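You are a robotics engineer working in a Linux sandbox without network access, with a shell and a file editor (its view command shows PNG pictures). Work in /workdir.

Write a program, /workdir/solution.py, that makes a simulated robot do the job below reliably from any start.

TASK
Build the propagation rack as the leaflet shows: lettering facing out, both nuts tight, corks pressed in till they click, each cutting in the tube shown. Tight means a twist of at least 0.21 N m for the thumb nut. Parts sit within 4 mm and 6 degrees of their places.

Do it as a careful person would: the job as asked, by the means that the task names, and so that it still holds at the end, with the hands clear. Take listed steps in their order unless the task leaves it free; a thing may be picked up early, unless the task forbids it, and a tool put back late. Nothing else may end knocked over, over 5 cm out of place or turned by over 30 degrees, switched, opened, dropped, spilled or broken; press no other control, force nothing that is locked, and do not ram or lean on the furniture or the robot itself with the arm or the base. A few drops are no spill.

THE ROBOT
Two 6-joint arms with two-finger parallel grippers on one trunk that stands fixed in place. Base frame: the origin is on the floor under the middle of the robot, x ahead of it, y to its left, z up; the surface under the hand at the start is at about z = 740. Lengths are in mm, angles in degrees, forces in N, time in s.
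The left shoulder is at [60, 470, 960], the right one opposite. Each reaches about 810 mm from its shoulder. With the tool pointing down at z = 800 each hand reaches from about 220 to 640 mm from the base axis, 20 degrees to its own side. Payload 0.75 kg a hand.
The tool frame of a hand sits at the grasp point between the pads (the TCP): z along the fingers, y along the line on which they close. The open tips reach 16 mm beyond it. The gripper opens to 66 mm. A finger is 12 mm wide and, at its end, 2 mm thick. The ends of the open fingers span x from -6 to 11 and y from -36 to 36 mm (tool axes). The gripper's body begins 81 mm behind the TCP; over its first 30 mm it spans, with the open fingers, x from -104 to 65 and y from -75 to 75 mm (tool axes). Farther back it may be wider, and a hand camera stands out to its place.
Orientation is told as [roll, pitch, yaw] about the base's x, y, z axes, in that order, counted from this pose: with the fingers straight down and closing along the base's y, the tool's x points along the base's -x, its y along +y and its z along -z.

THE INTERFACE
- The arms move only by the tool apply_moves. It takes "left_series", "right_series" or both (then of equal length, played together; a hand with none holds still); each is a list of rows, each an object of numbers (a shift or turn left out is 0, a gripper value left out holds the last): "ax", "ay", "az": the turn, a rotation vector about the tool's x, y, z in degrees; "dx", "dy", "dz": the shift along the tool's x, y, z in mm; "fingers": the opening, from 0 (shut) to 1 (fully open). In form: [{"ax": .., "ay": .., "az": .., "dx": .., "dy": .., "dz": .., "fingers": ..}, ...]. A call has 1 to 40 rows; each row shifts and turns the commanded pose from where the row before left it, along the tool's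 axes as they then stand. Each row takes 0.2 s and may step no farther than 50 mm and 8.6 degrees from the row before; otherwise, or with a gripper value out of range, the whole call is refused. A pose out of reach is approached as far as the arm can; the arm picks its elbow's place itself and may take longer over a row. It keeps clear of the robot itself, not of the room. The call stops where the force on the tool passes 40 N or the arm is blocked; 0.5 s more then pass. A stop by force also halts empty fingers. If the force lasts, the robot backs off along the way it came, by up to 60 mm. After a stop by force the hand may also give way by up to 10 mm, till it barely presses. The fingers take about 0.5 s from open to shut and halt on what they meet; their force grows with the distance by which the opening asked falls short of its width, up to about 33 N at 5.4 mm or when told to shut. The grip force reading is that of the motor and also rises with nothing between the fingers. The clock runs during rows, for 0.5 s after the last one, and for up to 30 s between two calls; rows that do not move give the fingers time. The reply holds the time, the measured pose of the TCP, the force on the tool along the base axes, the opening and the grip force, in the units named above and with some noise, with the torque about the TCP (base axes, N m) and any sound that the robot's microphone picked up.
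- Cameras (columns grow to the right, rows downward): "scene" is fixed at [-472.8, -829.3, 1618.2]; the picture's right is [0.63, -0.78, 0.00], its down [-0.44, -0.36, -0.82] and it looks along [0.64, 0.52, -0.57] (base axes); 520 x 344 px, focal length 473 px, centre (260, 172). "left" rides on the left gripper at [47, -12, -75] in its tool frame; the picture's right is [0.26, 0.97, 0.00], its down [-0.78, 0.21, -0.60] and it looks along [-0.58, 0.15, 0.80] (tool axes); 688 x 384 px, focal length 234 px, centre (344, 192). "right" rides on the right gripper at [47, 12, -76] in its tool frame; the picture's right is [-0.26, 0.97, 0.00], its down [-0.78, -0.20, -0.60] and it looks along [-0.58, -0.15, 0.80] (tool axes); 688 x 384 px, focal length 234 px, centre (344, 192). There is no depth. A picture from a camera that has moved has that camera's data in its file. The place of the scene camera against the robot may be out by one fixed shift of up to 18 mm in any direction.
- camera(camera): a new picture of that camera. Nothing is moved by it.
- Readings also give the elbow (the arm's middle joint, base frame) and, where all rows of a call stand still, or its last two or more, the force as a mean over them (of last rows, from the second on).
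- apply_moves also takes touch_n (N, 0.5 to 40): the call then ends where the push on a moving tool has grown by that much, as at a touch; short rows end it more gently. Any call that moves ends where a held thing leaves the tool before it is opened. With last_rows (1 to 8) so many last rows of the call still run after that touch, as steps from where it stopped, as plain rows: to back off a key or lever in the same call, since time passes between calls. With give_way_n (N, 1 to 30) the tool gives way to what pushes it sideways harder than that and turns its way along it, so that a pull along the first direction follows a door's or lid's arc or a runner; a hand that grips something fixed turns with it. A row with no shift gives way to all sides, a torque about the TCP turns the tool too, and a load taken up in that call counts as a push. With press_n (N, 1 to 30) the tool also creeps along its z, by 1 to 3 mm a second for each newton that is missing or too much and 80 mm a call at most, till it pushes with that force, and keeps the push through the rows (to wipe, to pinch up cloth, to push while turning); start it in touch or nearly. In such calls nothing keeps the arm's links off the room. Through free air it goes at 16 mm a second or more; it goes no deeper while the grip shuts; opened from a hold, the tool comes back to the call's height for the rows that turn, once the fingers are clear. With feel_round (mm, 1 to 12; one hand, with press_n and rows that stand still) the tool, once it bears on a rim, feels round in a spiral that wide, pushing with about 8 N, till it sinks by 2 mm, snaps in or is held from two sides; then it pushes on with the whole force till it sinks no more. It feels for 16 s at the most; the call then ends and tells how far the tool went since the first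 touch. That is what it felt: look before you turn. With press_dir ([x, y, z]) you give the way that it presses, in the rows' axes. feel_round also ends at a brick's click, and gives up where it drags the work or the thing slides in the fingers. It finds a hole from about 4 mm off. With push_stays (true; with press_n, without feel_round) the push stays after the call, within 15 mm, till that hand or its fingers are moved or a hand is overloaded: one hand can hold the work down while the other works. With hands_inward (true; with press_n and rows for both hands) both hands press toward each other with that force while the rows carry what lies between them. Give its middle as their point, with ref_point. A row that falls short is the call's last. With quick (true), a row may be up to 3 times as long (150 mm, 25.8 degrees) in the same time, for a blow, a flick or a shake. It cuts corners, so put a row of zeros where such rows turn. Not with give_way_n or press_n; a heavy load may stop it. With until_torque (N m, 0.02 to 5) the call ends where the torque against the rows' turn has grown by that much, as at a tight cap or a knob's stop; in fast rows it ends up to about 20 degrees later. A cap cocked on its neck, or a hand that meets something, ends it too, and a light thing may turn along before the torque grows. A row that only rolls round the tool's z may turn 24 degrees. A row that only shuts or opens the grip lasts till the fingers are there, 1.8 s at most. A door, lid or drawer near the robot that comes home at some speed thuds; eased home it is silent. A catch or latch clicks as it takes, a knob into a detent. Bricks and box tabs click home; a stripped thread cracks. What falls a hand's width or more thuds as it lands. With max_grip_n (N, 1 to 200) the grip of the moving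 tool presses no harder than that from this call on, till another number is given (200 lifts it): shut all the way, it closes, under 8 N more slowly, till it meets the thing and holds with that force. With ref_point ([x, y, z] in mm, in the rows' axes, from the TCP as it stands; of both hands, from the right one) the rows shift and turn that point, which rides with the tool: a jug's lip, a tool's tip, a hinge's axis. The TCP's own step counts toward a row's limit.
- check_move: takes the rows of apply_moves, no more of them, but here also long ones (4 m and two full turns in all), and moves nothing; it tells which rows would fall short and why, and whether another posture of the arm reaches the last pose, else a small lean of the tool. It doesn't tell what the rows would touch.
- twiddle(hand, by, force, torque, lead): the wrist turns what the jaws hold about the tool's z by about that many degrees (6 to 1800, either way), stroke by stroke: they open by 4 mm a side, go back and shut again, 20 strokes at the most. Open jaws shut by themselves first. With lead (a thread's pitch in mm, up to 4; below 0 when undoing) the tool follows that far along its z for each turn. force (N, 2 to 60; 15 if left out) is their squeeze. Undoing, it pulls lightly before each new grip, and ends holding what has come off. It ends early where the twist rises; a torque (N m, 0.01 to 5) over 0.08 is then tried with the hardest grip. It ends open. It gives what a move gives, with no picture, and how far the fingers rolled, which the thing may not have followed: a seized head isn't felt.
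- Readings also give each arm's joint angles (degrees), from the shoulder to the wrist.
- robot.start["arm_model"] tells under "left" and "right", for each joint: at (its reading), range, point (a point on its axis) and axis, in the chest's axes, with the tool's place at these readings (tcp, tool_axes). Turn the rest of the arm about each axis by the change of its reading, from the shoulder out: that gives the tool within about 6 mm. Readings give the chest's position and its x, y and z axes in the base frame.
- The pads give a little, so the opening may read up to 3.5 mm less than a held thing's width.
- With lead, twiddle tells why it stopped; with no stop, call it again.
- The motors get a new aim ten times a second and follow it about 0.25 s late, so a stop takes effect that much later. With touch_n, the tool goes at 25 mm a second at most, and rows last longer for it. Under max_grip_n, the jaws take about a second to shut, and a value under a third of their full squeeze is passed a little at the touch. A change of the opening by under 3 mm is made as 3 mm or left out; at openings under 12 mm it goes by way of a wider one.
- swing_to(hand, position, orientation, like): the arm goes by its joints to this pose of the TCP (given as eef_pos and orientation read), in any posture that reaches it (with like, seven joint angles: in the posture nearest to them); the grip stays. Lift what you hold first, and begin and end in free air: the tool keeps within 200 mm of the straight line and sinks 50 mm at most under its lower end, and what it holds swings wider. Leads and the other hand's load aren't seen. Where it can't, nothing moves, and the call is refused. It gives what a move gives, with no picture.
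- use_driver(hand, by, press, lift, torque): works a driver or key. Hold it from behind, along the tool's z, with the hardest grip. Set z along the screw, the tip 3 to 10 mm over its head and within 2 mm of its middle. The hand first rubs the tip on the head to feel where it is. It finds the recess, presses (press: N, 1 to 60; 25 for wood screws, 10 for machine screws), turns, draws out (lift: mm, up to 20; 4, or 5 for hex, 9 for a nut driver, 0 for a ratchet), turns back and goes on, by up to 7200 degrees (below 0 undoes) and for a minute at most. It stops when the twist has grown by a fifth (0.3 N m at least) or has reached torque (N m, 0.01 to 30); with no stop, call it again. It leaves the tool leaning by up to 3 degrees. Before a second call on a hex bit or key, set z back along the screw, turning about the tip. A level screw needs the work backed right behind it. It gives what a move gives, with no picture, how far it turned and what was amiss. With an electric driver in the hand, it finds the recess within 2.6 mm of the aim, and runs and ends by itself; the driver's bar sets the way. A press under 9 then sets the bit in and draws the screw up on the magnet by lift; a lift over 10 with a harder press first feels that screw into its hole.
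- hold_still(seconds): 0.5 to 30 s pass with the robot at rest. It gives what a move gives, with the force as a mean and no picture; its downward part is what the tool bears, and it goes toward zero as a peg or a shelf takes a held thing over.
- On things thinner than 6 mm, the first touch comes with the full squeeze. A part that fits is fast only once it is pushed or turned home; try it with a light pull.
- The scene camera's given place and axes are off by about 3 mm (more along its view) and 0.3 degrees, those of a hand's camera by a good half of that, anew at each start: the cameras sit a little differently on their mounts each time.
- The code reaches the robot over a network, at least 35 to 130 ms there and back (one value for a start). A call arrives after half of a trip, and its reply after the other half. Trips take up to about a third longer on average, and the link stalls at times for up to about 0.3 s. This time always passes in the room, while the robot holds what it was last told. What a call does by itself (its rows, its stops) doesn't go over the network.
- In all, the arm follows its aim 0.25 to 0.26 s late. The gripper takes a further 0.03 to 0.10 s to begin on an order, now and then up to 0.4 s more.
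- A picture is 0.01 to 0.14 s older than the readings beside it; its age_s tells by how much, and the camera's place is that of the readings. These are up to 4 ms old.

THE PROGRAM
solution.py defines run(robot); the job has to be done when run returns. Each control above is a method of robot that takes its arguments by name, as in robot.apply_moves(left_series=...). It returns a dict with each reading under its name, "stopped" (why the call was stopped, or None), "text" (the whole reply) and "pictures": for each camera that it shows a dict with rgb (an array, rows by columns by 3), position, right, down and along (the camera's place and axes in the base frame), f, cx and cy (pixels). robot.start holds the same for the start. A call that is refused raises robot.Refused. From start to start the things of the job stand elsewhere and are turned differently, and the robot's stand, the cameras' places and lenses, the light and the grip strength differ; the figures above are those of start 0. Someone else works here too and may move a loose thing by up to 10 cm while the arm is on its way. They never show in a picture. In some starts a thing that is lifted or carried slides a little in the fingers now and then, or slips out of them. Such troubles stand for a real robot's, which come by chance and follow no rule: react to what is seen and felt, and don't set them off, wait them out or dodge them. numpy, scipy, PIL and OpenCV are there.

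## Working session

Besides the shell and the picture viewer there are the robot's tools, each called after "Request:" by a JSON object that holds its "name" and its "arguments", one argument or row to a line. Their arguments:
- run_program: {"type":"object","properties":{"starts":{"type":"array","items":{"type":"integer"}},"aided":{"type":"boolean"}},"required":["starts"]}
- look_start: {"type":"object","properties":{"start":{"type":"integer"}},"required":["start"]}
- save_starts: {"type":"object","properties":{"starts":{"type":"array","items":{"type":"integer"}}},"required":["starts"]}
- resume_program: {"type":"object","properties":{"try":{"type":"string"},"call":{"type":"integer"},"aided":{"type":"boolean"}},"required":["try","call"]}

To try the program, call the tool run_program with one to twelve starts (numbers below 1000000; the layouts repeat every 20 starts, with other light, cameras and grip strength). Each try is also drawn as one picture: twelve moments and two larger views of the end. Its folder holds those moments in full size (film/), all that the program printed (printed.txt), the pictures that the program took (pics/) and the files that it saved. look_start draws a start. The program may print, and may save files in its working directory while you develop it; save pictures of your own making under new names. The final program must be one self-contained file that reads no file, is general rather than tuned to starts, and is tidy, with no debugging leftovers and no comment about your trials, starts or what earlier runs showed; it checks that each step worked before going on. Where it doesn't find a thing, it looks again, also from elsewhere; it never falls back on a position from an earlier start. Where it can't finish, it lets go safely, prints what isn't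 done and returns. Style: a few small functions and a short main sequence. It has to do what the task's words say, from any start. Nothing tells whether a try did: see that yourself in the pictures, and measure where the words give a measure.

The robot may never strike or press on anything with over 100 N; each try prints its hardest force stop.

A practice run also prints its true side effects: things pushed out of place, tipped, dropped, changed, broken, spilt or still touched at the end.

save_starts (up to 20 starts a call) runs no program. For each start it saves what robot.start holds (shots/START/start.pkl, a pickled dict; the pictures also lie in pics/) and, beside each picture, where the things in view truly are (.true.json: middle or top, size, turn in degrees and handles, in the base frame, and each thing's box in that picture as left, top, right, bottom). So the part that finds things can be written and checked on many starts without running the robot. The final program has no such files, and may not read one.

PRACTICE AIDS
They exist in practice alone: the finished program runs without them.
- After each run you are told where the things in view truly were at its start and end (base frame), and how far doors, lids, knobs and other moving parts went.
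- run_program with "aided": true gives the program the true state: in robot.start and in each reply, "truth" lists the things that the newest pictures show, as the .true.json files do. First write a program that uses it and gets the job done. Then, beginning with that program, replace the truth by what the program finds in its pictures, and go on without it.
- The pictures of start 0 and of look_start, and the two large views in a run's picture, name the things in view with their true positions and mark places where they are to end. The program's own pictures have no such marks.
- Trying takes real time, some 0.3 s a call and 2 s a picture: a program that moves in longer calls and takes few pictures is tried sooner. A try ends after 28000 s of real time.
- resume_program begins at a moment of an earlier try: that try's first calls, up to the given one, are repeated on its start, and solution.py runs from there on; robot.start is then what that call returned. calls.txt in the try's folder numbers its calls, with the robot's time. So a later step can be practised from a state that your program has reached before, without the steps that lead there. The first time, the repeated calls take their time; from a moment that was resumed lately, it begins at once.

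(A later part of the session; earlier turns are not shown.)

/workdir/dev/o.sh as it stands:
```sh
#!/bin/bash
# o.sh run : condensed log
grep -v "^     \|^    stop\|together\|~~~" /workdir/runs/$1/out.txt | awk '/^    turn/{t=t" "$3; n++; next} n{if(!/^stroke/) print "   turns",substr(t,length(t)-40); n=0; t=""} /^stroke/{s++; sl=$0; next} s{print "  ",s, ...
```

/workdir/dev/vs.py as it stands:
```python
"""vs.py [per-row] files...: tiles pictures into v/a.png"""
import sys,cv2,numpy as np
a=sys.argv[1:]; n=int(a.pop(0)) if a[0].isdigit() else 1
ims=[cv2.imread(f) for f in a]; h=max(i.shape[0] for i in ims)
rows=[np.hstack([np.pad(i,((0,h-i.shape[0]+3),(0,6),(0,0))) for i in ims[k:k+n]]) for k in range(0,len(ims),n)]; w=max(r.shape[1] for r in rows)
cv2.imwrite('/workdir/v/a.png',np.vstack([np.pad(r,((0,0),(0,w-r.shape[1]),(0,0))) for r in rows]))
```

```bash
cd /workdir; cat src/60_plan.py src/70_handle.py
```

```text
# ---------------------------------------------------------------- choosing grips

BACK_OFF, LIFT, SLACK = 50, 50, 14     # before a grip and after it; how much wider than the thing the fingers open


class Grips:
    """The ways to hold a shape: the tool's pose in its frame, the width between the pads, and a cost."""

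    def __init__(self, shape, turns, force):
        self.shape, self.turns, self.force = shape, spin(2, np.array(turns)), force
        self.poses, self.widths, self.costs = np.zeros((0, 4, 4)), np.zeros(0), np.zeros(0)

    def add(self, at, width, cost, depths, leans=range(-90, 91, 15), sides=(0, 180), lean_cost=0.5):
        """Grips on the point `at`: the pads close along y of that frame, the fingers lean from its -z."""
        for side, lean, depth in itertools.product(sides, leans, depths):
            pose = at @ spin(2, side) @ spin(1, 180 - lean) @ shift(-2, 0, -depth)
            spheres = carried(pose, np.vstack([hand_balls(width + 4), hand_balls(width + SLACK)]))
            if (distances(self.shape.solids, spheres[:, :3]).min(1) > spheres[:, 3] - 0.5).all():
                self.poses, self.widths = np.concatenate([self.poses, [pose]]), np.r_[self.widths, width]
                self.costs = np.r_[self.costs, cost + lean_cost * (lean / 45) ** 2 + 0.12 * (depth - depths[0])]
        return self


ROUND, ALL_ROUND = range(0, 360, 15), range(-180, 180, 15)
GRIPS = {grips.shape: grips for grips in (
    Grips(PLATE, [0], 200).add(shift(0, 0, 32), 5, 0, [7]).add(shift(-27, 0, 31), 5, .5, [7]).add(shift(27, 0, 31), 5, .5, [7])
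    .add(shift(-25, 0, 21) @ spin(0, 90), 42, 2, [11, 14], ALL_ROUND, lean_cost=0)
    .add(shift(25, 0, 21) @ spin(0, 90), 42, 2, [11, 14], ALL_ROUND, lean_cost=0),
    Grips(UPRIGHT, [0, 180], 200).add(shift(z=48), 44, 0, [6, 11], range(-120, 121, 15), [0])
    .add(shift(z=48), 16, .2, [6], sides=[90]).add(shift(z=14), 44, 1, [6, 11], ALL_ROUND, [0], 0)
    .add(shift(z=12), 16, 1, [6], ALL_ROUND, [90], 0),
    Grips(RAIL, [0, 180], 200).add(shift(z=7), 44, 0, [11, 12.5, 14], range(-60, 61, 10), [0], 1),
    Grips(NUT, ROUND, 200).add(shift(z=11.5), 30, 0, [9, 11, 13], range(-90, 91, 10), [0], 2)
    .add(shift(z=3.5), 15, 2, [13.5], range(105, 256, 15), [0], 0),
    Grips(STOPPER, ROUND, 20).add(shift(z=6), 30, 0, [9, 12], sides=[0], lean_cost=1)
    .add(shift(z=-5), 19, 2, [13], range(105, 256, 15), [0], 0),
    Grips(TUBE, ROUND, 20).add(shift(z=101), 25, 0, [9], sides=[0]).add(shift(z=55), 25, 1, [5], range(-120, 121, 15), [0], 0),
    Grips(CUTTING, [0], 8).add(shift(z=156), 6.4, 0, [8, 12, 14.5], range(-105, 106, 15), range(0, 360, 10), 0.3)
    .add(shift(z=105), 6.4, 1, [8, 12, 14.5], range(-135, 136, 15), ROUND, 0))}


def rate(arm, tools, widths, lift, things):
    """What it costs to come to these tool poses with open fingers, to shut them and to rise again."""
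    ways = np.array([tools, shift(z=5) @ tools, tools @ shift(z=-18), tools @ shift(z=-BACK_OFF),
                     shift(z=lift / 2) @ tools, shift(z=lift) @ tools])
    q = arm.solve(ways)
    cost = strain(q).max(0) + (tilt(tools @ spin(0, 180)) / 90) ** 2 * 0.5
    for width in np.unique(widths):
        some = np.isfinite(cost) & (widths == width)
        for way, (least, weight) in enumerate([(-1, 1), (1, 4), (2, 3), (7, 2), (2, 2), (6, 2)]):
            if some.any():
                gap = gaps(arm.body(q[way, some], min(width + SLACK * (way > 0), OPENING), load=False), things)
                cost[some] += np.where(gap > least, weight * (1 / np.maximum(gap, 1) if way else ramp(gap, 1, -1)), np.inf)
                some &= np.isfinite(cost)
    return cost


def rate_grips(world, arm, thing, pose, lift):
    """For each grip on a thing at this pose: its cost, and the pose turned as suits that grip best."""
    grips = GRIPS[thing.shape]
    poses = pose @ grips.turns
    tools = (poses[:, None] @ grips.poses).reshape(-1, 4, 4)
    cost = rate(arm, tools, np.tile(grips.widths, len(poses)), lift, world.but(thing)).reshape(len(poses), -1)
    return cost.min(0), poses[cost.argmin(0)]


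RESTS = {NUT: [shift(z=0)], STOPPER: [shift(z=10.3)], RAIL: [shift()],
         UPRIGHT: [shift(z=8) @ spin(1, 90) @ shift(z=-30), shift(z=15)]}     # how a thing may be put down on the table


def front_of(world):
    """Nearer to the robot than this, a thing that slips may fall off the table."""
    return max(world.rack[0].pose[0, 3] - 190, 240)


def stopovers(shape, in_air, count, front):
    """Random poses that both arms may reach, in the air or on the table."""
    poses = spin(2, RANDOM.uniform(0, 360, count))
    if not in_air:
        poses = poses @ RANDOM.choice(RESTS[shape], count) @ RANDOM.choice(GRIPS[shape].turns, count)
        poses[:, :3, 3] += RANDOM.uniform([front, -220, TABLE], [520, 220, TABLE], (count, 3))
        return poses
    if shape is not TUBE:
        poses = poses @ spin(0, np.degrees(np.arccos(RANDOM.uniform(-1, 1, count)))) @ spin(2, RANDOM.uniform(0, 360, count))
    poses[:, :3, 3] = RANDOM.uniform([front + 20, -90, 860], [front + 180, 90, 1000], (count, 3))
    return poses @ shift(*-shape.skin.mean(0))


class Hold:
    """A way for an arm to hold a thing."""

    def __init__(self, arm, tool, width, cost):
        self.arm, self.tool, self.width, self.cost = arm, tool, width, cost      # the tool's pose in the thing's frame


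def holds_at(world, thing, pose, lift):
    """The best Hold for each arm and grip, or None, on a thing at this pose."""
    grips, holds = GRIPS[thing.shape], []
    for arm in world.arms:
        costs, poses = rate_grips(world, arm, thing, pose, lift)
        holds += [Hold(arm, inv(pose) @ turned @ tool, width, cost + own / 2) if np.isfinite(cost) else None
                  for cost, turned, tool, width, own in zip(costs, poses, grips.poses, grips.widths, grips.costs)]
    return holds


def cost_to_take(world, thing, pose):
    return min([hold.cost for hold in holds_at(world, thing, pose, LIFT) if hold], default=np.inf)


def drawn(holds, count, turns):
    """Random picks of these holds, the cheaper ones more often, each turned at random about the thing's axis."""
    chance = np.exp(-np.array([hold.cost for hold in holds]) / 2)
    return [Hold(hold.arm, turn @ hold.tool, hold.width, hold.cost)
            for hold, turn in zip(RANDOM.choice(holds, count, p=chance / chance.sum()), RANDOM.choice(turns, count))]


def crowding(bodies):
    """What it costs that two hands come so near in a handover; each body is given at its grip and drawn back."""
    gap = min(ball_gaps(bodies[0], bodies[1][0]).min(), ball_gaps(bodies[1], bodies[0][0]).min())
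    return 25 / gap if gap > 9 else np.inf


def relay(world, thing, firsts, seconds, in_air):
    """The best stopover where the thing can change from one of the first holds to one of the second:
    its cost, the first hold, the thing's pose there and the second hold."""
    things, back = world.but(thing), np.array([shift(z=-z) for z in (0, 20, BACK_OFF)])
    pairs = list(zip(drawn(firsts, 700, [shift()]), drawn(seconds, 700, GRIPS[thing.shape].turns)))
    costs = np.array([first.cost + second.cost for first, second in pairs])
    if in_air:
        costs += [crowding([carried(hold.tool @ back, hand_balls(hold.width + SLACK)) for hold in pair]) for pair in pairs]
    best, count = (np.inf, None, None, None), 25000
    if np.isinf(costs).all():
        return best
    picks, poses = RANDOM.choice(np.flatnonzero(np.isfinite(costs)), count), stopovers(thing.shape, in_air, count, front_of(world))
    costs = costs[picks] + 2 * ramp(poses[:, 0, 3] - front_of(world), 90, 0)
    tools = poses @ np.array([[hold.tool for hold in side] for side in zip(*pairs)])[:, picks]
    widths = np.array([[hold.width for hold in side] for side in zip(*pairs)])[:, picks]
    rough = costs + sum(strain(hold.arm.solve(tool)) for hold, tool in zip(pairs[0], tools))
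    rough[put(tools, HAND_BALLS[:, :3])[..., 2].min((0, 2)) < TABLE + 22] = np.inf
    top = np.argsort(rough)[:min(500, np.isfinite(rough).sum())]
    if not len(top):
        return best
    room = [gaps(carried(shift(z=up) @ poses[top], thing.shape.balls()), things) for up in (10, 40)]
    cost = costs[top] + np.where((room[0] > (29 if in_air else 9)) & (room[1] > 20), 0, np.inf)
    for hold, tool, width in zip(pairs[0], tools, widths):
        cost += rate(hold.arm, tool[top], width[top], 0 if in_air else LIFT, things)
    for i, total in sorted(zip(top, cost), key=lambda way: way[1])[:60]:
        if total < best[0] and (not in_air or np.isfinite(crowding([
                hold.arm.body(hold.arm.solve(poses[i] @ hold.tool @ back), hold.width + SLACK, load=False) for hold in pairs[picks[i]]]))):
            best = total, pairs[picks[i]][0], poses[i], pairs[picks[i]][1]
    return best


def best_relay(world, thing, firsts, seconds):
    ways = [(np.inf, None, None, None)]
    for giver, taker, in_air in itertools.product(world.arms, world.arms, (False, True)):
        sides = [[hold for hold in holds if hold and hold.arm is arm] for arm, holds in ((giver, firsts), (taker, seconds))]
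        if all(sides) and (giver is not taker if in_air else thing.shape in RESTS):
            ways.append(relay(world, thing, *sides, in_air))
    return min(ways, key=lambda way: way[0])


def goal_for_hold(world, thing, goal, lift):
    """The goal, turned as suits the hand that holds the thing, and the cost of that."""
    poses = goal @ GRIPS[thing.shape].turns
    cost = rate(thing.arm, poses @ inv(thing.grip), np.full(len(poses), thing.width), lift, world.but(thing))
    return poses[cost.argmin()], cost.min()


def plan(world, thing, goal, lift):
    """How to get a thing to its goal: the first hold and, if it has to change, the stopover and second hold."""
    if thing.arm:
        firsts = [Hold(thing.arm, inv(thing.grip), thing.width, 0)]
        cost, first = goal_for_hold(world, thing, goal, lift)[1] / 4, firsts[0]
    if not thing.arm or cost > 6:
        lasts = holds_at(world, thing, goal, lift)
    if not thing.arm:
        firsts = holds_at(world, thing, thing.pose, LIFT)
        cost, first = min(((a.cost + b.cost, a) for a, b in zip(firsts, lasts) if a and b),
                          key=lambda way: way[0], default=(np.inf, None))
    other = best_relay(world, thing, firsts, lasts) if cost > 6 else (np.inf,)
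    if min(cost, other[0]) == np.inf and any(lasts):
        grips = GRIPS[thing.shape]
        other = best_relay(world, thing, firsts, [Hold(arm, *grip) for arm in world.arms if any(hold and hold.arm is arm.other for hold in lasts)
                                                  for grip in zip(grips.poses, grips.widths, grips.costs)])
        note("  two relays")
    note("  plan", thing.name, cost, other[0])
    if min(cost, other[0]) == np.inf:
        raise Trouble("no grip brings the %s to its place" % thing.name)
    return (first, None, None) if cost < other[0] + 1 else other[1:]


# ---------------------------------------------------------------- taking and putting

class Lost(Trouble):
    """A thing is not where it was thought to be."""

    def __init__(self, thing):
        super().__init__("the %s is not where it was" % thing.name)
        self.thing = thing


def confirm(world, thing, shots):
    """Corrects a thing's pose from new pictures, of which the last one has to show it."""
    expected, tries = thing.pose, []
    plumb = [(squared(expected, thing.shape), 0.8)] if thing.shape in (NUT, STOPPER) and 2 < tilt(expected) < 20 else []
    for thing.pose, loose in plumb + [(expected, 0.8), (expected, 2.0)]:
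        match = fit_together(world, shots[-1].arm, [([thing], *play_of(thing.shape, thing.pose, loose))], shots)[0]
        tries.append((min(match, evidence(world, thing, shots[-1:]) + 0.1), thing.pose))
        if tries[-1][0] > CLEARLY:
            break
    match, thing.pose = max(tries, key=lambda found: found[0])
    if match < 0:
        snap("lost_" + thing.name, shots, world.but(), thing.points().mean(0), 70)
        thing.pose = expected
        raise Lost(thing)


def holding(arm, width):
    return max(width - 5, 1.2) < arm.width < width + 3 and arm.squeeze > 2


def check_hold(thing):
    if not holding(thing.arm, thing.width):
        raise Lost(thing)


def take(world, thing, hold):
    """Takes a thing from where it rests, or from the other hand."""
    arm, giver = hold.arm, thing.arm
    if not giver:
        park(world, arm.other)
    ready = thing.pose @ hold.tool @ shift(z=-BACK_OFF)
    shots = view(world, arm, thing.points(), [(ready @ arm.mount)[:3, 3]])
    arm.open_to(hold.width + SLACK)
    go(world, arm, ready)
    shots.append(Shot(arm))
    confirm(world, thing, shots)
    tool = thing.pose @ hold.tool
    note("take", thing.name, arm.side, "lean", tilt(tool @ spin(0, 180)), "width", hold.width)
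    snap("take_" + thing.name, shots, world.but(), put(tool, [0, 0, 10]), 45)
    Approach(arm, tool, tool[:3, 2]).through(32, 20, 10, 4, 0)
    arm.shut(GRIPS[thing.shape].force)
    miss = step_between(tool, arm.tool())
    note("  shut", miss, arm.width)
    if not holding(arm, hold.width):
        back_off(arm, hold.width)
        raise Lost(thing)
    if giver:
        let_go(thing)
    thing.arm, thing.width, thing.grip, arm.held = arm, hold.width, shift(-miss[0], 0, -miss[2]) @ inv(hold.tool), thing
    if giver:
        park(world, giver)
    else:
        arm.glide(shift(z=LIFT) @ arm.tool(), 5)
    check_hold(thing)


def back_off(arm, width):
    arm.open_to(width + SLACK)
    arm.glide(arm.tool() @ shift(z=-BACK_OFF))


def let_go(thing, rest=None):
    arm, thing.rest = thing.arm, thing.pose if rest is None else rest
    thing.arm = arm.held = None
    back_off(arm, thing.width)


def see_in_hand(world, thing, shots, plays=()):
    """Measures how the thing sits between the fingers, along with these plays; gives their matches."""
    check_hold(thing)
    pads = thing.arm.tool() @ shift(2, 0, 8)
    plays = [*plays, ([thing], pads, [1.5, 1, 1.5, .7, 2, .7])]
    matches = fit_together(world, thing.arm, plays, shots)
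    for pose in pads @ spin(1, np.array([0, 18, -18, 36, -36, 54, -54])) @ inv(pads) @ thing.pose:
        slid = Fit(thing.shape, pose, shots, [4, 1, 4, 1, 8, 1], world.but(thing), pads)
        note("  slid?", slid.step, slid.match)
        if slid.match - ENOUGH[thing.shape] > max(matches[-1] + 0.05, 0):
            thing.pose = slid.pose
            matches = fit_together(world, thing.arm, plays, shots)
        if matches[-1] > (CLEARLY / 3 if thing.shape is CUTTING else -0.1):
            break
    return matches


def put_down(world, thing, pose):
    arm = thing.arm
    go(world, arm, shift(z=30) @ pose @ inv(thing.grip))
    see_in_hand(world, thing, [Shot(arm)])
    Approach(arm, pose @ inv(thing.grip), -Z).through(16, 8, 3, -2)
    note("  down", step_between(pose, thing.pose))
    let_go(thing)


def lay_aside(world, thing):
    """Puts a thing down on a free spot of the table, the same way up as it is held."""
    poses = spin(2, RANDOM.uniform(0, 360, 600)) @ shift(*-thing.points().mean(0)) @ thing.pose
    poses[:, :3, 3] += RANDOM.uniform([front_of(world), -450, 0], [600, 450, 0], (600, 3))
    poses[:, 2, 3] += TABLE + 1 - put(poses[0], thing.shape.skin)[:, 2].min()
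    cost = rate(thing.arm, poses @ inv(thing.grip), np.full(600, thing.width), LIFT, world.but(thing))
    room = gaps(carried(poses + shift(z=12) - shift(), thing.shape.balls()), world.but(thing))
    put_down(world, thing, poses[(cost + 99 * (room < 10)).argmin()])


def rakes(world, cutting):
    """The ways to draw a lying cutting sideways: their cost, the arm, the tool's path and where the cutting ends."""
    things, stem = world.but(cutting), frame([*put(cutting.pose, [0, 0, 100])[:2], TABLE], Z, cutting.pose[:3, 2])
    for behind, length in itertools.product(stem @ spin(2, np.array([90, -90])), (50, 75, 100)):
        moves = np.array([shift(*-part * behind[:3, 0]) for part in np.linspace(-12, length, 9)])
        ends = moves[2:] @ cutting.pose
        if ends[-1, 0, 3] > front_of(world) and gaps(carried(shift(z=5) @ ends, CUTTING.balls()), things).min() > 0:
            cost = cost_to_take(world, cutting, ends[-1])
            for arm, lean in itertools.product(world.arms, (0, 25, 35, 42)):
                tools = moves @ behind @ shift(5) @ spin(1, 180 - lean * np.linspace(1, 0.5, 9)) @ shift(-7, 0, -17)
                yield cost + rate(arm, shift(z=2) @ tools, np.full(9, 36), LIFT, things).max() / 4, arm, tools, ends[-1]


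def rake(world, cutting):
    """Draws a lying cutting to where it is easier to get at, with the fingertips set down behind its stem."""
    now = cost_to_take(world, cutting, cutting.pose)
    cost, arm, tools, end = min(rakes(world, cutting) if now > 4 else (), key=lambda way: way[0], default=[np.inf] * 4)
    note("  rake", now, cost)
    if cost < now:
        park(world, arm.other)
        arm.open_to(36 + SLACK)
        go(world, arm, shift(z=40) @ tools[0])
        confirm(world, cutting, [Shot(arm)])
        way = Approach(arm, tools[0], -Z, (7, 0, 17))
        way.through(25, 12, 5, 0, -3)
        arm.move(arm.rows_along([way.aim_for(*shift(z=-3) @ pair) for pair in zip(tools[1:], tools)]) + [{}])
        note("  raked", step_between(tools[-1], arm.tool()), arm.force)
        arm.glide(shift(z=LIFT) @ arm.tool())
        cutting.pose = end
        raise Lost(cutting)


def fetch(world, thing, goal, lift):
    """Gets the thing into a hand that can bring it to the goal."""
    if thing.shape is CUTTING and not thing.arm and thing.points()[:, 2].mean() < TABLE + 14:
        rake(world, thing)
    for _ in range(4):
        first, stop, second = plan(world, thing, goal, lift)
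        if not thing.arm:
            take(world, thing, first)
        if second is None:
            return
        if put(stop, thing.shape.skin)[:, 2].min() < TABLE + 5:
            put_down(world, thing, stop)
        else:
            go(world, thing.arm, stop @ first.tool)
            check_hold(thing)
            take(world, thing, second)
    raise Trouble("no grip brings the %s to its place" % thing.name)
```

```bash
cd /workdir; cat src/80_build.py src/85_nuts.py src/86_corks.py src/90_main.py
```

```text
# ---------------------------------------------------------------- putting the parts in their places

ABOVE = 20     # a part is lined up this far above its hole


class Seat:
    """The place of a part: its hosts, its offset on the first of them, and how far above that it enters holes."""

    def __init__(self, part, base, hosts, offset, entries):
        self.part, self.base, self.hosts, self.offset, self.entries = part, base, hosts, offset, entries
        self.clicks = self.doubts = 0

    def goal(self):
        if self.part.shape is RAIL:
            a, b = [put(upright.pose, [0, 0, 60]) for upright in self.hosts]
            return frame((a + b) / 2, Z, b - a)
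        return frame(put(self.hosts[0].pose, self.offset), Z, self.base.pose[:3, 0])

    def plays(self, rack, loose=1.0):
        """What may have moved since it was last seen: the rack as a whole, and a host on it."""
        rail = [part for part in rack if part.shape is RAIL]
        return [(rack, rack[0].pose, [1.5, 1.5, 1, .15, .15, .5])] + [
            ([host], host.pose, loose * np.array([.5, .5, .3, .4, .4, .5 * (host.shape is UPRIGHT) + .1]))
            for host in rail + self.hosts if host is not rack[0]]

    def miss(self):
        """How the part's pose differs from the goal."""
        steps = [step_between(goal, self.part.pose) for goal in self.goal() @ GRIPS[self.part.shape].turns]
        return min(steps, key=lambda step: abs(step[5]))

    def filled(self):
        """Whether the part is in its place; a nut moves down its stud, and a cutting leans in its tube."""
        shifts, turns = {NUT: ((6, 6, 10), (10, 10, 180)), CUTTING: ((18, 18, 8), (11, 11, 40)), TUBE: ((4, 4, 4), (5, 5, 180)),
                         STOPPER: ((4, 4, 4), (8, 8, 180))}.get(self.part.shape, ((3.5, 3.5, 3.5), (5, 5, 5)))
        return self.part.pose is not None and (abs(self.miss()) < shifts + turns).all()


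def see_on_rack(world, seat, arm, shots, fast=False):
    """Corrects the poses of the rack and of a part on it; a part that is fast to the rack need not show itself."""
    part, loose = seat.part, 0.3 if fast else 1
    own = ((part.pose @ shift(z=118), [.7, .7, 1, 2.5, 2.5, 3]) if part.shape is CUTTING
           else (part.pose, [.5 * loose, .5 * loose, .7, .5 * loose, .5 * loose, .5]))
    matches = fit_together(world, arm, seat.plays(world.rack, loose) + [([part], *own)], shots)
    note("  on rack", part.name, seat.miss())
    if (max(matches) if fast else matches[-1]) < 0 or not seat.filled():
        snap("amiss_" + part.name, shots, world.but(), part.points().mean(0), 60)
        raise Lost(part)


def line_up(world, seat):
    """Holds the part over its place and measures both with both cameras; gives the goal."""
    part, arm, height = seat.part, seat.part.arm, seat.entries[0] + ABOVE
    goal = goal_for_hold(world, part, seat.goal(), height)[0]
    turn, tip = inv(seat.goal()) @ goal, part.shape.skin[:, 2].min()
    way = np.array([shift(z=up) @ goal @ inv(part.grip) for up in (height, height / 2, 0)])
    go(world, arm, way[0])
    shots, path = [Shot(arm)], np.vstack(arm.body(arm.reach(way), OPENING))
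    for _ in range(2):
        for x in STUDS if part.shape is RAIL else (0, 0):
            points = put(goal, np.vstack([ring(10, tip + height + up, 6, x) for up in (-ABOVE, 5)]))
            shots += view(world, arm.other, points, [shot.eye for shot in shots], path)
        matches = see_in_hand(world, part, shots, seat.plays(world.rack))
        if evidence(world, part, shots[1:]) > (CLEARLY if part.shape is CUTTING else 0):
            break
    if max(matches[:-1]) < CLEARLY / 2 - 0.08 * seat.doubts:
        seat.doubts += 1
        raise Lost(world.rack[0])
    snap("up_" + part.name, shots, world.but(), points.mean(0), 40)
    return seat.goal() @ turn


def grope(way, depth, patience):
    """Goes down to this distance from the goal with a light touch, feeling about where the part catches."""
    lowest, stalls = way.left(), 0
    while lowest > depth and stalls < (patience if lowest > 2.5 else 2):
        way.step(lowest - 4 - stalls / 2, 0.5 if stalls else 0.25, True, 0.2 * stalls)
        lowest, stalls = (way.left(), 0) if way.left() < lowest - 1.2 else (lowest, stalls + 1)
    note("  worked", way.left(), stalls)
    return way.left()


def has_entered(world, seat):
    """Whether the pictures show the tip of a long part in its hole: it may have swung aside in the fingers."""
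    part = seat.part
    shots = [Shot(part.arm), Shot(part.arm.other)]
    matches = see_in_hand(world, part, shots, seat.plays(world.rack))
    snap("in_" + part.name, shots, world.but(), part.pose[:3, 3], 45)
    note("  entered", seat.miss(), matches[-1])
    return matches[-1] > -0.05 and norm(seat.miss()[:2]) < 8


def insert(world, seat, goal):
    """Lowers the part into its holes; tells whether it got down."""
    part = seat.part
    tip, breadth = put(part.grip, [0, 0, part.shape.skin[:, 2].min()]), max(np.ptp(part.shape.skin[:, 0]) / 2, 15)
    way = Approach(part.arm, goal @ inv(part.grip), -Z, tip, breadth)
    for entry in seat.entries:
        if not way.through(*np.arange(way.left() - 12, entry + 26, -12), *np.add(entry, [19, 13, 8, 5, 2.5])):
            return False
        if entry > 30 and not (grope(way, entry - 11, 14) < entry - 9 and has_entered(world, seat)):
            return False
    return start_thread(world, way, part) if part.shape is NUT else grope(way, -1, 14) < min(entry - 4, 4.5)


def install(world, seat):
    """Fetches the part, puts it in its place and looks whether it stays there."""
    part, height = seat.part, seat.entries[0] + ABOVE
    fetch(world, part, seat.goal(), height)
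    arm, seat.clicks = part.arm, world.clicks()
    goal = line_up(world, seat)
    if not insert(world, seat, goal):
        snap("stuck_" + part.name, [Shot(arm.other), Shot(arm)], world.but(), put(goal, [0, 0, seat.entries[0]]), 45)
        arm.glide(shift(z=height - (part.pose - goal)[2, 3]) @ arm.tool(), 5)
        raise Trouble("the %s does not go in" % part.name)
    world.rack.append(part)
    let_go(part, seat.goal() @ spin(2, heading(inv(seat.goal())[:3, :3] @ part.pose[:3, 0])))
    shots = [Shot(arm.other), Shot(arm)]
    see_on_rack(world, seat, arm, shots)
    snap("seated_" + part.name, shots, world.but(), put(part.pose, [0, 0, part.shape.skin[:, 2].min() + seat.entries[0]]), 45)
# ---------------------------------------------------------------- tightening a nut

PITCH, ARC_STEP, LEAST_BEND = 1.0, 4, 42     # a straighter elbow cannot hold its height well enough
TIGHT = 0.24     # N m of twist on top of what a freely running nut takes


def arcs(world, arm, nut, tool):
    """The stretches of a clockwise way round the nut, begun at this tool pose, that the arm can follow."""
    axis = frame(nut.pose[:3, 3], Z)
    tools = axis @ spin(2, -np.arange(0, 720, ARC_STEP)) @ inv(axis) @ tool
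    q = arm.solve(tools, -4) + 0 * arm.solve(shift(z=ABOVE) @ tools)
    good = (q[:, 2] > LEAST_BEND) & (abs(np.diff(q[:, 5], prepend=q[0, 5])) < 30)
    if good.any():
        good[good] = gaps(arm.body(q[good], 44, load=False), world.but(nut)) > 2
    return [tools[stretch] for stretch in ndimage.find_objects(ndimage.label(good)[0])]


def best_arc(world, arms, nut):
    """The arm and its longest stroke for which the hand leans least."""
    head, found = frame(put(nut.pose, [0, 0, 11.5]), Z), []
    for lean in (0, 12, -12, 20, -20, 28, -28, 36, -36):
        found += [(arm, tools) for arm in arms for tools in arcs(world, arm, nut, head @ spin(1, 180 - lean) @ shift(-1, 0, -11))]
        best = max(found, key=lambda way: len(way[1]) - 3 * np.nanmean(strain(way[0].solve(way[1]))), default=None)
        if best and len(best[1]) * ARC_STEP > 110 - abs(lean):
            return best
    raise Trouble("there is no room to turn the nut")


def turn_along(way, tools, start, end):
    """Follows a part of the arc, bearing down so that the loose upright stays in its socket; gives the twist."""
    arm, down = way.arm, shift(z=-4 - tilt(tools[0] @ spin(0, 180)) / 4)
    stops = np.linspace(start, end, int(np.ceil((end - start) / 1.5)) + 1).round().astype(int)[1:]
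    path = [way.aim_for(down @ tools[i], down @ tools[max(i - 5, 0)]) for i in stops]
    reply = arm.move(arm.rows_along(path) + [{}])
    twist = np.dot(reply[arm.side + "_torque"], arm.read_pose[:3, 2]) / arm.tool()[2, 2]
    note("    turn", end, twist, arm.width, arm.tool()[:3, 3] - tools[end][:3, 3])
    return twist


def start_thread(world, way, nut):
    """Sets the nut on the tip of its stud and gives it a first turn; tells whether it sits there."""
    if not -2.5 < grope(way, 0.3, 4) < 2.5:
        return False
    for tools in arcs(world, nut.arm, nut, way.goal)[:1]:
        if np.allclose(tools[0], way.goal):
            turn_along(way, tools, 0, min(len(tools) - 1, 40))
    return True


def stroke(way, tools, twists, free):
    """Turns the nut along the arc, the more gently the more it resists; tells whether it is tight."""
    at = 0
    while at < len(tools) - 1 and way.arm.width > 27.3:
        rises = np.array(twists[-5:] or [0]) - np.median(twists[:12] or [0])
        if rises[-2:].mean() > TIGHT or rises.min() > TIGHT - 0.07:
            return True
        count = 20 if free else 1 if rises[-1] > 0.09 else 4
        start, at = at, min(at + count, len(tools) - 1)
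        twists.append(turn_along(way, tools, start, at))
    return False


def tighten(world, seat):
    nut, twists = seat.part, []
    arm = best_arc(world, world.arms, nut)[0]
    park(world, arm.other)
    arm.open_to(30 + SLACK)
    for _ in range(50):
        tools, expected = best_arc(world, [arm], nut)[1], nut.pose[:3, 3]
        go(world, arm, shift(z=ABOVE) @ tools[0])
        see_on_rack(world, seat, arm, [Shot(arm)], True)
        tools, height = shift(*nut.pose[:3, 3] - expected) @ tools, put(inv(seat.hosts[0].pose), nut.pose[:3, 3])[2] - 72
        way = Approach(arm, tools[0], -Z, (0, 0, 11))
        way.through(12, 6, 2, 0)
        arm.shut(200)
        note("stroke", len(tools) * ARC_STEP, "lean", tilt(tools[0] @ spin(0, 180)), "height", height, arm.width)
        if not 26 < arm.width < 32:
            back_off(arm, 30)
            raise Lost(nut)
        tight = stroke(way, tools, twists, height > 3.2 * PITCH)
        arm.open_to(30 + SLACK)
        arm.glide(shift(z=ABOVE) @ arm.tool())
        nut.pose = shift(z=-PITCH * len(tools) * ARC_STEP / 360 * (height > 0)) @ nut.pose
        if tight:
            return
    raise Trouble("the nut does not get tight")
# ---------------------------------------------------------------- pressing a cork home

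TIPS_APART = 19


def press_home(world, seat):
    """Presses on the cork's head with both fingertips till it clicks."""
    cork = seat.part
    tips = np.array([spin(2, yaw) @ spin(1, 180 - lean) @ shift(-6 if lean else -2, 0, -17)
                     for yaw in ROUND for lean in (0, 10, 20, 30, 40)])
    tools = shift(*put(cork.pose, [0, 0, 12])) @ tips
    costs = [rate(arm, tools, np.full(len(tips), TIPS_APART - SLACK), ABOVE, world.but(cork)) + tilt(tips @ spin(0, 180)) / 15
             for arm in world.arms]
    side, best = np.unravel_index(np.argmin(costs), np.shape(costs))
    arm = world.arms[side]
    go(world, arm, shift(z=30) @ tools[best])
    arm.open_to(OPENING)
    see_on_rack(world, seat, arm, [Shot(arm)])
    arm.open_to(TIPS_APART)
    tool = shift(*put(cork.pose, [0, 0, 12])) @ tips[best]
    way = Approach(arm, tool, -Z, (2, 0, 17))
    way.through(18, 11, 6, 3, 0)
    way.push(35, lambda: world.clicks() > seat.clicks)
    arm.glide(shift(z=30) @ tool)
    if world.clicks() == seat.clicks:
        raise Trouble("the cork does not click")
# ---------------------------------------------------------------- the job

PARTS = [("base", BASE, 1), ("parts tray", PARTS_TRAY, 1), ("plant tray", PLANT_TRAY, 1), ("name plate", PLATE, 1),
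         ("upright", UPRIGHT, 2), ("rail", RAIL, 1), ("thumb nut", NUT, 2), ("tube", TUBE, 4), ("cork", STOPPER, 4),
         *[(name, CUTTING, 1) for name in LEAVES]]


def survey(world):
    """Calibrates the arms and finds every thing."""
    shots = look_round(world)
    world.add("leaflet", LEAFLET, leaflet_pose(calibrate(world.arms, shots)))
    for name, shape, count in PARTS:
        for _ in range(count):
            world.add(name, shape)
    world.rack = world.of(BASE)
    found = find_missing(world, shots)
    level(world, shots)
    find_all(world, found)
    note("FOUND", "".join("\n   %s %s %.0f %.2f" % (t.name, t.points().mean(0).round(), tilt(t.pose), t.margin) for t in world.things[2:]))


def steps_of_leaflet(world):
    """All seats, in the leaflet's order.  Within a step, the arm that brings the parts begins at its far end."""
    base, plate, rail = world.of(BASE) + world.of(PLATE) + world.of(RAIL)
    way = -1 if base.pose[1, 0] > 0 else 1      # through the base's holes from the robot's left to its right
    uprights, nuts, tubes, corks = [sorted(world.of(shape), key=lambda part: -part.pose[1, 3]) for shape in (UPRIGHT, NUT, TUBE, STOPPER)]
    return ([Seat(plate, base, [base], (0, -36, -16), [16])]
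            + [Seat(upright, base, [base], (x, 12, 0), [15]) for upright, x in zip(uprights, STUDS[::way])][::-1]
            + [Seat(rail, base, uprights, None, [22])]
            + [Seat(nut, base, [upright], (0, 0, 78), [4]) for nut, upright in zip(nuts, uprights)]
            + [Seat(tube, base, [base], (x, 12, -15), [87, 15]) for tube, x in zip(tubes, SOCKETS[::way])]
            + [Seat(cork, base, [tube], (0, 0, 111), [10.3]) for cork, tube in zip(corks, tubes)][::-1]
            + [Seat(cutting, base, [cork], (0, 0, -106), [118, 7]) for cutting, cork in zip(world.of(CUTTING)[::way], corks)])


def next_seat(world, to_do):
    """Within a step the order is free: a part that is hard to get at waits till the others have made room."""
    step, costs = [seat for seat in to_do if seat.part.shape is to_do[0].part.shape], []
    for seat in step:
        costs.append(cost_to_take(world, seat.part, seat.part.pose))
        if costs[-1] < 4:
            break
    return step[np.argmin(costs)]


def get_clear(world):
    """After trouble: notes what has fallen from a hand, and draws both hands back from whatever they are near."""
    fallen = []
    for arm in world.arms:
        thing = arm.held
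        if thing and not holding(arm, thing.width):
            thing.rest, thing.arm, arm.held = shift(z=TABLE - thing.points()[:, 2].min()) @ thing.pose, None, None
            fallen.append(thing)
        if room_for(arm, arm.q, world.but(*fallen)) < (15 if arm.held else 4):
            if not arm.held:
                arm.open_to(arm.width + SLACK / 2)
            arm.glide((shift(z=30) @ arm.tool() if arm.held else arm.tool() @ shift(z=-30)), 4)
    return fallen


def recover(world, seat, trouble):
    """Finds again what was moved or dropped."""
    lost = get_clear(world)
    if isinstance(trouble, Lost) and not trouble.thing.arm:
        lost.append(trouble.thing)
    for thing in set(lost):
        if thing.pose is not None:
            look_closer(world, thing)
    find_all(world, [])
    if seat.part in world.rack and not seat.filled():
        world.rack.remove(seat.part)


def build(world, seat):
    """Does one step, and tries again after trouble."""
    trouble = None
    for _ in range(12):
        try:
            if trouble:
                recover(world, seat, trouble)
            if seat.part not in world.rack:
                install(world, seat)
            if seat.part.shape is NUT:
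                tighten(world, seat)
            if seat.part.shape is STOPPER and world.clicks() == seat.clicks:
                press_home(world, seat)
            return
        except (Trouble, world.robot.Refused) as error:
            trouble = error
            note("TROUBLE", seat.part.name, trouble)
    raise trouble


def clear_hands(world):
    """Lays down what a hand still holds and parks both arms."""
    get_clear(world)
    for arm in world.arms:
        if arm.held:
            lay_aside(world, arm.held)
    for arm in world.arms:
        park(world, arm)


def run(robot):
    world, to_do = World(robot), None
    try:
        survey(world)
        to_do = steps_of_leaflet(world)
        while to_do:
            seat = next_seat(world, to_do)
            note("STEP", seat.part.name, keep(world, to_do))
            build(world, seat)
            to_do.remove(seat)
    except Exception as trouble:
        note(traceback.format_exc())
        print("Stopped, as %s. Not done: %s." % (trouble, ", ".join(seat.part.name for seat in to_do) if to_do else "all steps"))
    try:
        clear_hands(world)
    except Exception as trouble:
        note(traceback.format_exc())
        print("The hands are not clear: %s." % trouble)
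```

```bash
cd /workdir; dev/o.sh 040_start306 150 | awk '/STEP tube/{c++} c==1' | cut -c1-170 | head -150; ls runs/040_start306/snap | grep -i tube
```

```text
STEP tube state 7 call 912 t 1607
  plan tube 2.06 inf
take tube right lean 29.85 width 25.0
    settled 50.64 [ 0.34  0.13  0.    0.03  0.07 -0.17]
  shut [-0.63 -0.76  1.5   0.16  0.05 -0.04] 23.6
  slid? [ 0.86  1.   -0.29  0.03 -2.15 -0.01] 0.48
    settled 94.12 [ 0.02  0.08 -0.03 -0.14  0.33 -0.13]
  worked 75.86 0
  slid? [ 0.34  0.08 -0.94 -0.   -0.5   0.  ] 0.5
  entered [-0.87 -0.6  77.48  0.13  1.   -0.81] 0.24
  worked 7.06 14
TROUBLE tube the tube does not go in
  plan tube 0.29 inf
  slid? [ 0.59  0.63  1.93 -0.3  -0.76  0.18] 0.47
    settled 103.14 [ 1.04  0.9  -0.65 -0.02  0.53 -0.06]
  worked 73.89 0
  slid? [-0.73  0.34 -0.78  0.17  0.04 -0.11] 0.56
  entered [-1.24 -1.38 76.32 -0.87  0.57  0.05] 0.26
  worked 7.21 14
TROUBLE tube the tube does not go in
  plan tube 0.3 inf
  slid? [ 1.26  1.14  0.26  0.35 -0.75 -0.2 ] 0.53
    settled 101.32 [ 1.04 -1.36 -0.58  0.01  0.28  0.2 ]
  worked 72.19 0
  slid? [ 1.47  0.23  1.23  0.07 -0.88 -0.04] 0.5
  entered [ 1.02 -1.07 69.2  -0.25 -0.71  0.03] 0.22
  worked 7.13 14
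TROUBLE tube the tube does not go in
  plan tube 0.27 inf
  slid? [ 1.74 -1.05  1.21 -0.08  0.26  0.06] 0.55
    settled 103.15 [ 0.12 -0.27 -0.07 -0.1  -0.02 -0.06]
  worked 72.53 0
  slid? [-0.49 -0.13  1.03 -0.06  0.48  0.03] 0.66
  entered [-1.71 -0.91 72.17  0.47 -1.18 -0.03] 0.38
  worked 2.54 2
  on rack tube [-0.04  0.06 -0.46  0.03  0.08 -0.19]
024_take_tube.png
025_up_tube.png
026_in_tube.png
027_stuck_tube.png
028_up_tube.png
029_in_tube.png
030_stuck_tube.png
031_up_tube.png
032_in_tube.png
033_stuck_tube.png
034_up_tube.png
035_in_tube.png
036_seated_tube.png
037_take_tube.png
038_up_tube.png
039_in_tube.png
040_seated_tube.png
041_take_tube.png
042_up_tube.png
043_in_tube.png
044_seated_tube.png
045_take_tube.png
046_up_tube.png
047_in_tube.png
048_seated_tube.png
```

```bash
cd /workdir; awk '/STEP tube/{c++} c==1' runs/040_start306/out.txt | cut -c1-150 | grep -v "^ *$" | sed -n 1,110p; python3 dev/vs.py 2 runs/040_start306/snap/027_stuck_tube.png runs/040_start306/snap/030_stuck_tube.png runs/040_start306/snap/033_stuck_tube.png runs/040_start306/snap/036_seated_tube.png
```

```text
STEP tube state 7 call 912 t 1607
  plan tube 2.06 inf
  together 
     tube [ 0.26 -0.02 -0.13  0.1   0.07  0.  ] [0.3]
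take tube right lean 29.85 width 25.0
    settled 50.64 [ 0.34  0.13  0.    0.03  0.07 -0.17]
    stop 32 [0.95 1.42 2.29] 0.14
    stop 20 [0.18 0.02 0.81] 0.05
    stop 10 [-0.29  0.71 -0.26] 0.04
    stop 4 [-0.33 -0.12  0.42] -0.05
    stop 0 [ 0.17 -0.3  -0.14] 0.03
  shut [-0.63 -0.76  1.5   0.16  0.05 -0.04] 23.6
  together 
     base [-0.09  0.19  0.85  0.08 -0.01 -0.24]
     rail [ 0.16  0.   -0.19 -0.1   0.17  0.  ]
     tube [ 0.44  0.3   2.22 -0.55  0.34  0.31]
     shot [-0.57  0.02 -1.59  0.   -0.02  0.  ]
     shot [-0.87 -0.38 -0.63 -0.08  0.04  0.03] [0.22 0.41 0.3 ]
  slid? [ 0.86  1.   -0.29  0.03 -2.15 -0.01] 0.48
    settled 94.12 [ 0.02  0.08 -0.03 -0.14  0.33 -0.13]
    stop 106.0 [-2.22 -3.95 -9.57] 0.11
    stop 100.0 [-0.84 -0.43 -0.68] 0.12
    stop 95.0 [0.76 1.82 2.71] 0.12
    stop 92.0 [1.42 0.61 0.79] 0.06
    stop 89.5 [0.65 0.16 0.38] 0.11
    stop 85.88 [ 0.62 -0.13  0.4 ] 0.1
    stop 82.28 [-0.15 -0.94  2.37] -0.25
    stop 80.65 [ 0.24 -0.11  2.53] -0.25
    stop 79.18 [ 0.23 -0.01  3.5 ] -0.25
    stop 78.68 [ 0.13 -0.11  3.6 ] -0.25
    stop 78.18 [0.35 0.13 3.01] -0.05
    stop 77.19 [-0.77 -1.63  0.53] 0.74
    stop 73.72 [-0.09 -0.64  2.14] 0.84
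  worked 75.86 0
  together 
     base [ 0.35 -0.29  0.36  0.05 -0.01 -0.04]
     rail [-0.04  0.02 -0.09 -0.06  0.03  0.01]
     tube [-1.72 -0.42 -1.84 -0.2   0.66  0.13]
     shot [-0.76 -0.25 -0.69 -0.04  0.01 -0.  ] [0.5  0.48 0.24]
  slid? [ 0.34  0.08 -0.94 -0.   -0.5   0.  ] 0.5
  entered [-0.87 -0.6  77.48  0.13  1.   -0.81] 0.24
    stop 63.35 [0.67 0.32 3.65] 0.78
    stop 51.35 [0.28 0.34 1.77] 0.42
    stop 34.0 [-0.08 -0.47 -1.41] 0.25
    stop 28.0 [0.06 0.6  0.41] 0.2
    stop 23.0 [0.54 0.43 0.01] 0.14
    stop 20.0 [0.31 0.41 0.93] 0.23
    stop 17.5 [ 0.39  0.47 -0.18] 0.14
    stop 13.32 [-0.93 -1.29 -1.47] -0.12
    stop 7.85 [ 0.31 -0.73  1.03] -0.13
    stop 4.88 [0.49 0.14 2.32] -0.13
    stop 3.2 [0.83 0.47 3.91] -0.02
    stop 2.7 [1.62 1.02 4.35] 0.03
    stop 2.2 [1.82 1.02 4.85] 0.03
    stop 1.7 [1.44 0.82 5.35] 0.43
    stop 1.2 [1.35 0.79 5.85] -0.26
    stop 0.7 [1.22 0.67 6.53] 0.97
    stop 0.2 [1.09 0.66 7.03] 1.48
    stop -0.3 [-0.14 -0.29  7.53] 3.46
    stop -0.8 [-0.45 -0.59  8.11] 2.81
    stop -1.3 [-0.54 -0.55  8.61] 2.48
    stop -1.8 [-0.66 -0.4   9.1 ] 1.88
    stop -2.3 [-0.84  0.22  9.6 ] -0.64
    stop -2.8 [-0.6   0.5  10.02] -0.29
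    stop -3.3 [ 0.52  1.3  10.37] 2.56
  worked 7.06 14
TROUBLE tube the tube does not go in
  plan tube 0.29 inf
  together 
     base [-0.13 -0.12  0.3  -0.02  0.01 -0.02]
     rail [ 0.07 -0.24 -0.07  0.13  0.02  0.01]
     tube [ 1.25 -0.01  1.05  0.37 -0.16 -0.21]
     shot [-1.37 -0.12 -0.6   0.    0.06  0.03]
     shot [-0.46  0.05 -1.89  0.02 -0.03 -0.05] [0.22 0.33 0.33]
  slid? [ 0.59  0.63  1.93 -0.3  -0.76  0.18] 0.47
    settled 103.14 [ 1.04  0.9  -0.65 -0.02  0.53 -0.06]
    stop 106.0 [-0.79 -0.86 -1.73] -0.01
    stop 100.0 [0.6  0.46 1.92] -0.01
    stop 95.0 [ 0.22  0.25 -1.97] -0.12
    stop 92.0 [-0.9  -1.16  0.28] -0.03
    stop 89.5 [0.07 0.55 2.03] -0.07
    stop 87.53 [1.1  1.18 3.73] -0.03
    stop 87.03 [0.46 0.41 1.81] -0.08
    stop 84.85 [-0.48 -1.27 -1.65] -0.04
    stop 79.19 [ 0.11 -0.39  2.24] -0.04
    stop 77.43 [0.38 0.02 1.5 ] -0.04
    stop 74.94 [-0.17 -0.72 -1.04] -0.05
  worked 73.89 0
  together 
     base [-0.07  0.01 -0.51 -0.02  0.   -0.  ]
     rail [ 0.05 -0.08 -0.03  0.1  -0.02  0.02]
     tube [-2.07  0.45 -2.03  0.33  0.8  -0.2 ]
     shot [-0.11 -0.16 -1.29  0.    0.02 -0.  ] [0.15 0.39 0.26]
  slid? [-0.73  0.34 -0.78  0.17  0.04 -0.11] 0.56
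  entered [-1.24 -1.38 76.32 -0.87  0.57  0.05] 0.26
    stop 60.99 [0.75 0.17 0.23] -0.11
    stop 48.99 [0.64 0.43 0.24] -0.22
    stop 34.0 [-0.66 -0.71 -1.69] -0.19
    stop 28.0 [-1.33 -1.21 -1.54] -0.08
    stop 23.0 [-1.07 -0.38 -0.23] -0.08
    stop 20.0 [ 1.36  0.02 -0.27] -0.15
    stop 17.5 [-0.5   0.03 -0.49] -0.04
    stop 13.01 [-0.64  0.28  1.51] -0.09
    stop 10.53 [-0.87 -0.01  0.57] -0.09
    stop 7.1 [-0.19  0.15  1.41] -0.09
    stop 4.51 [0.22 0.64 2.82] -0.05
    stop 4.01 [0.42 0.74 3.32] -0.05
    stop 3.51 [1.76 1.44 3.79] 0.58
    stop 3.3 [1.97 1.44 4.  ] 0.58
    stop 2.8 [1.98 1.26 4.5 ] 0.63
```

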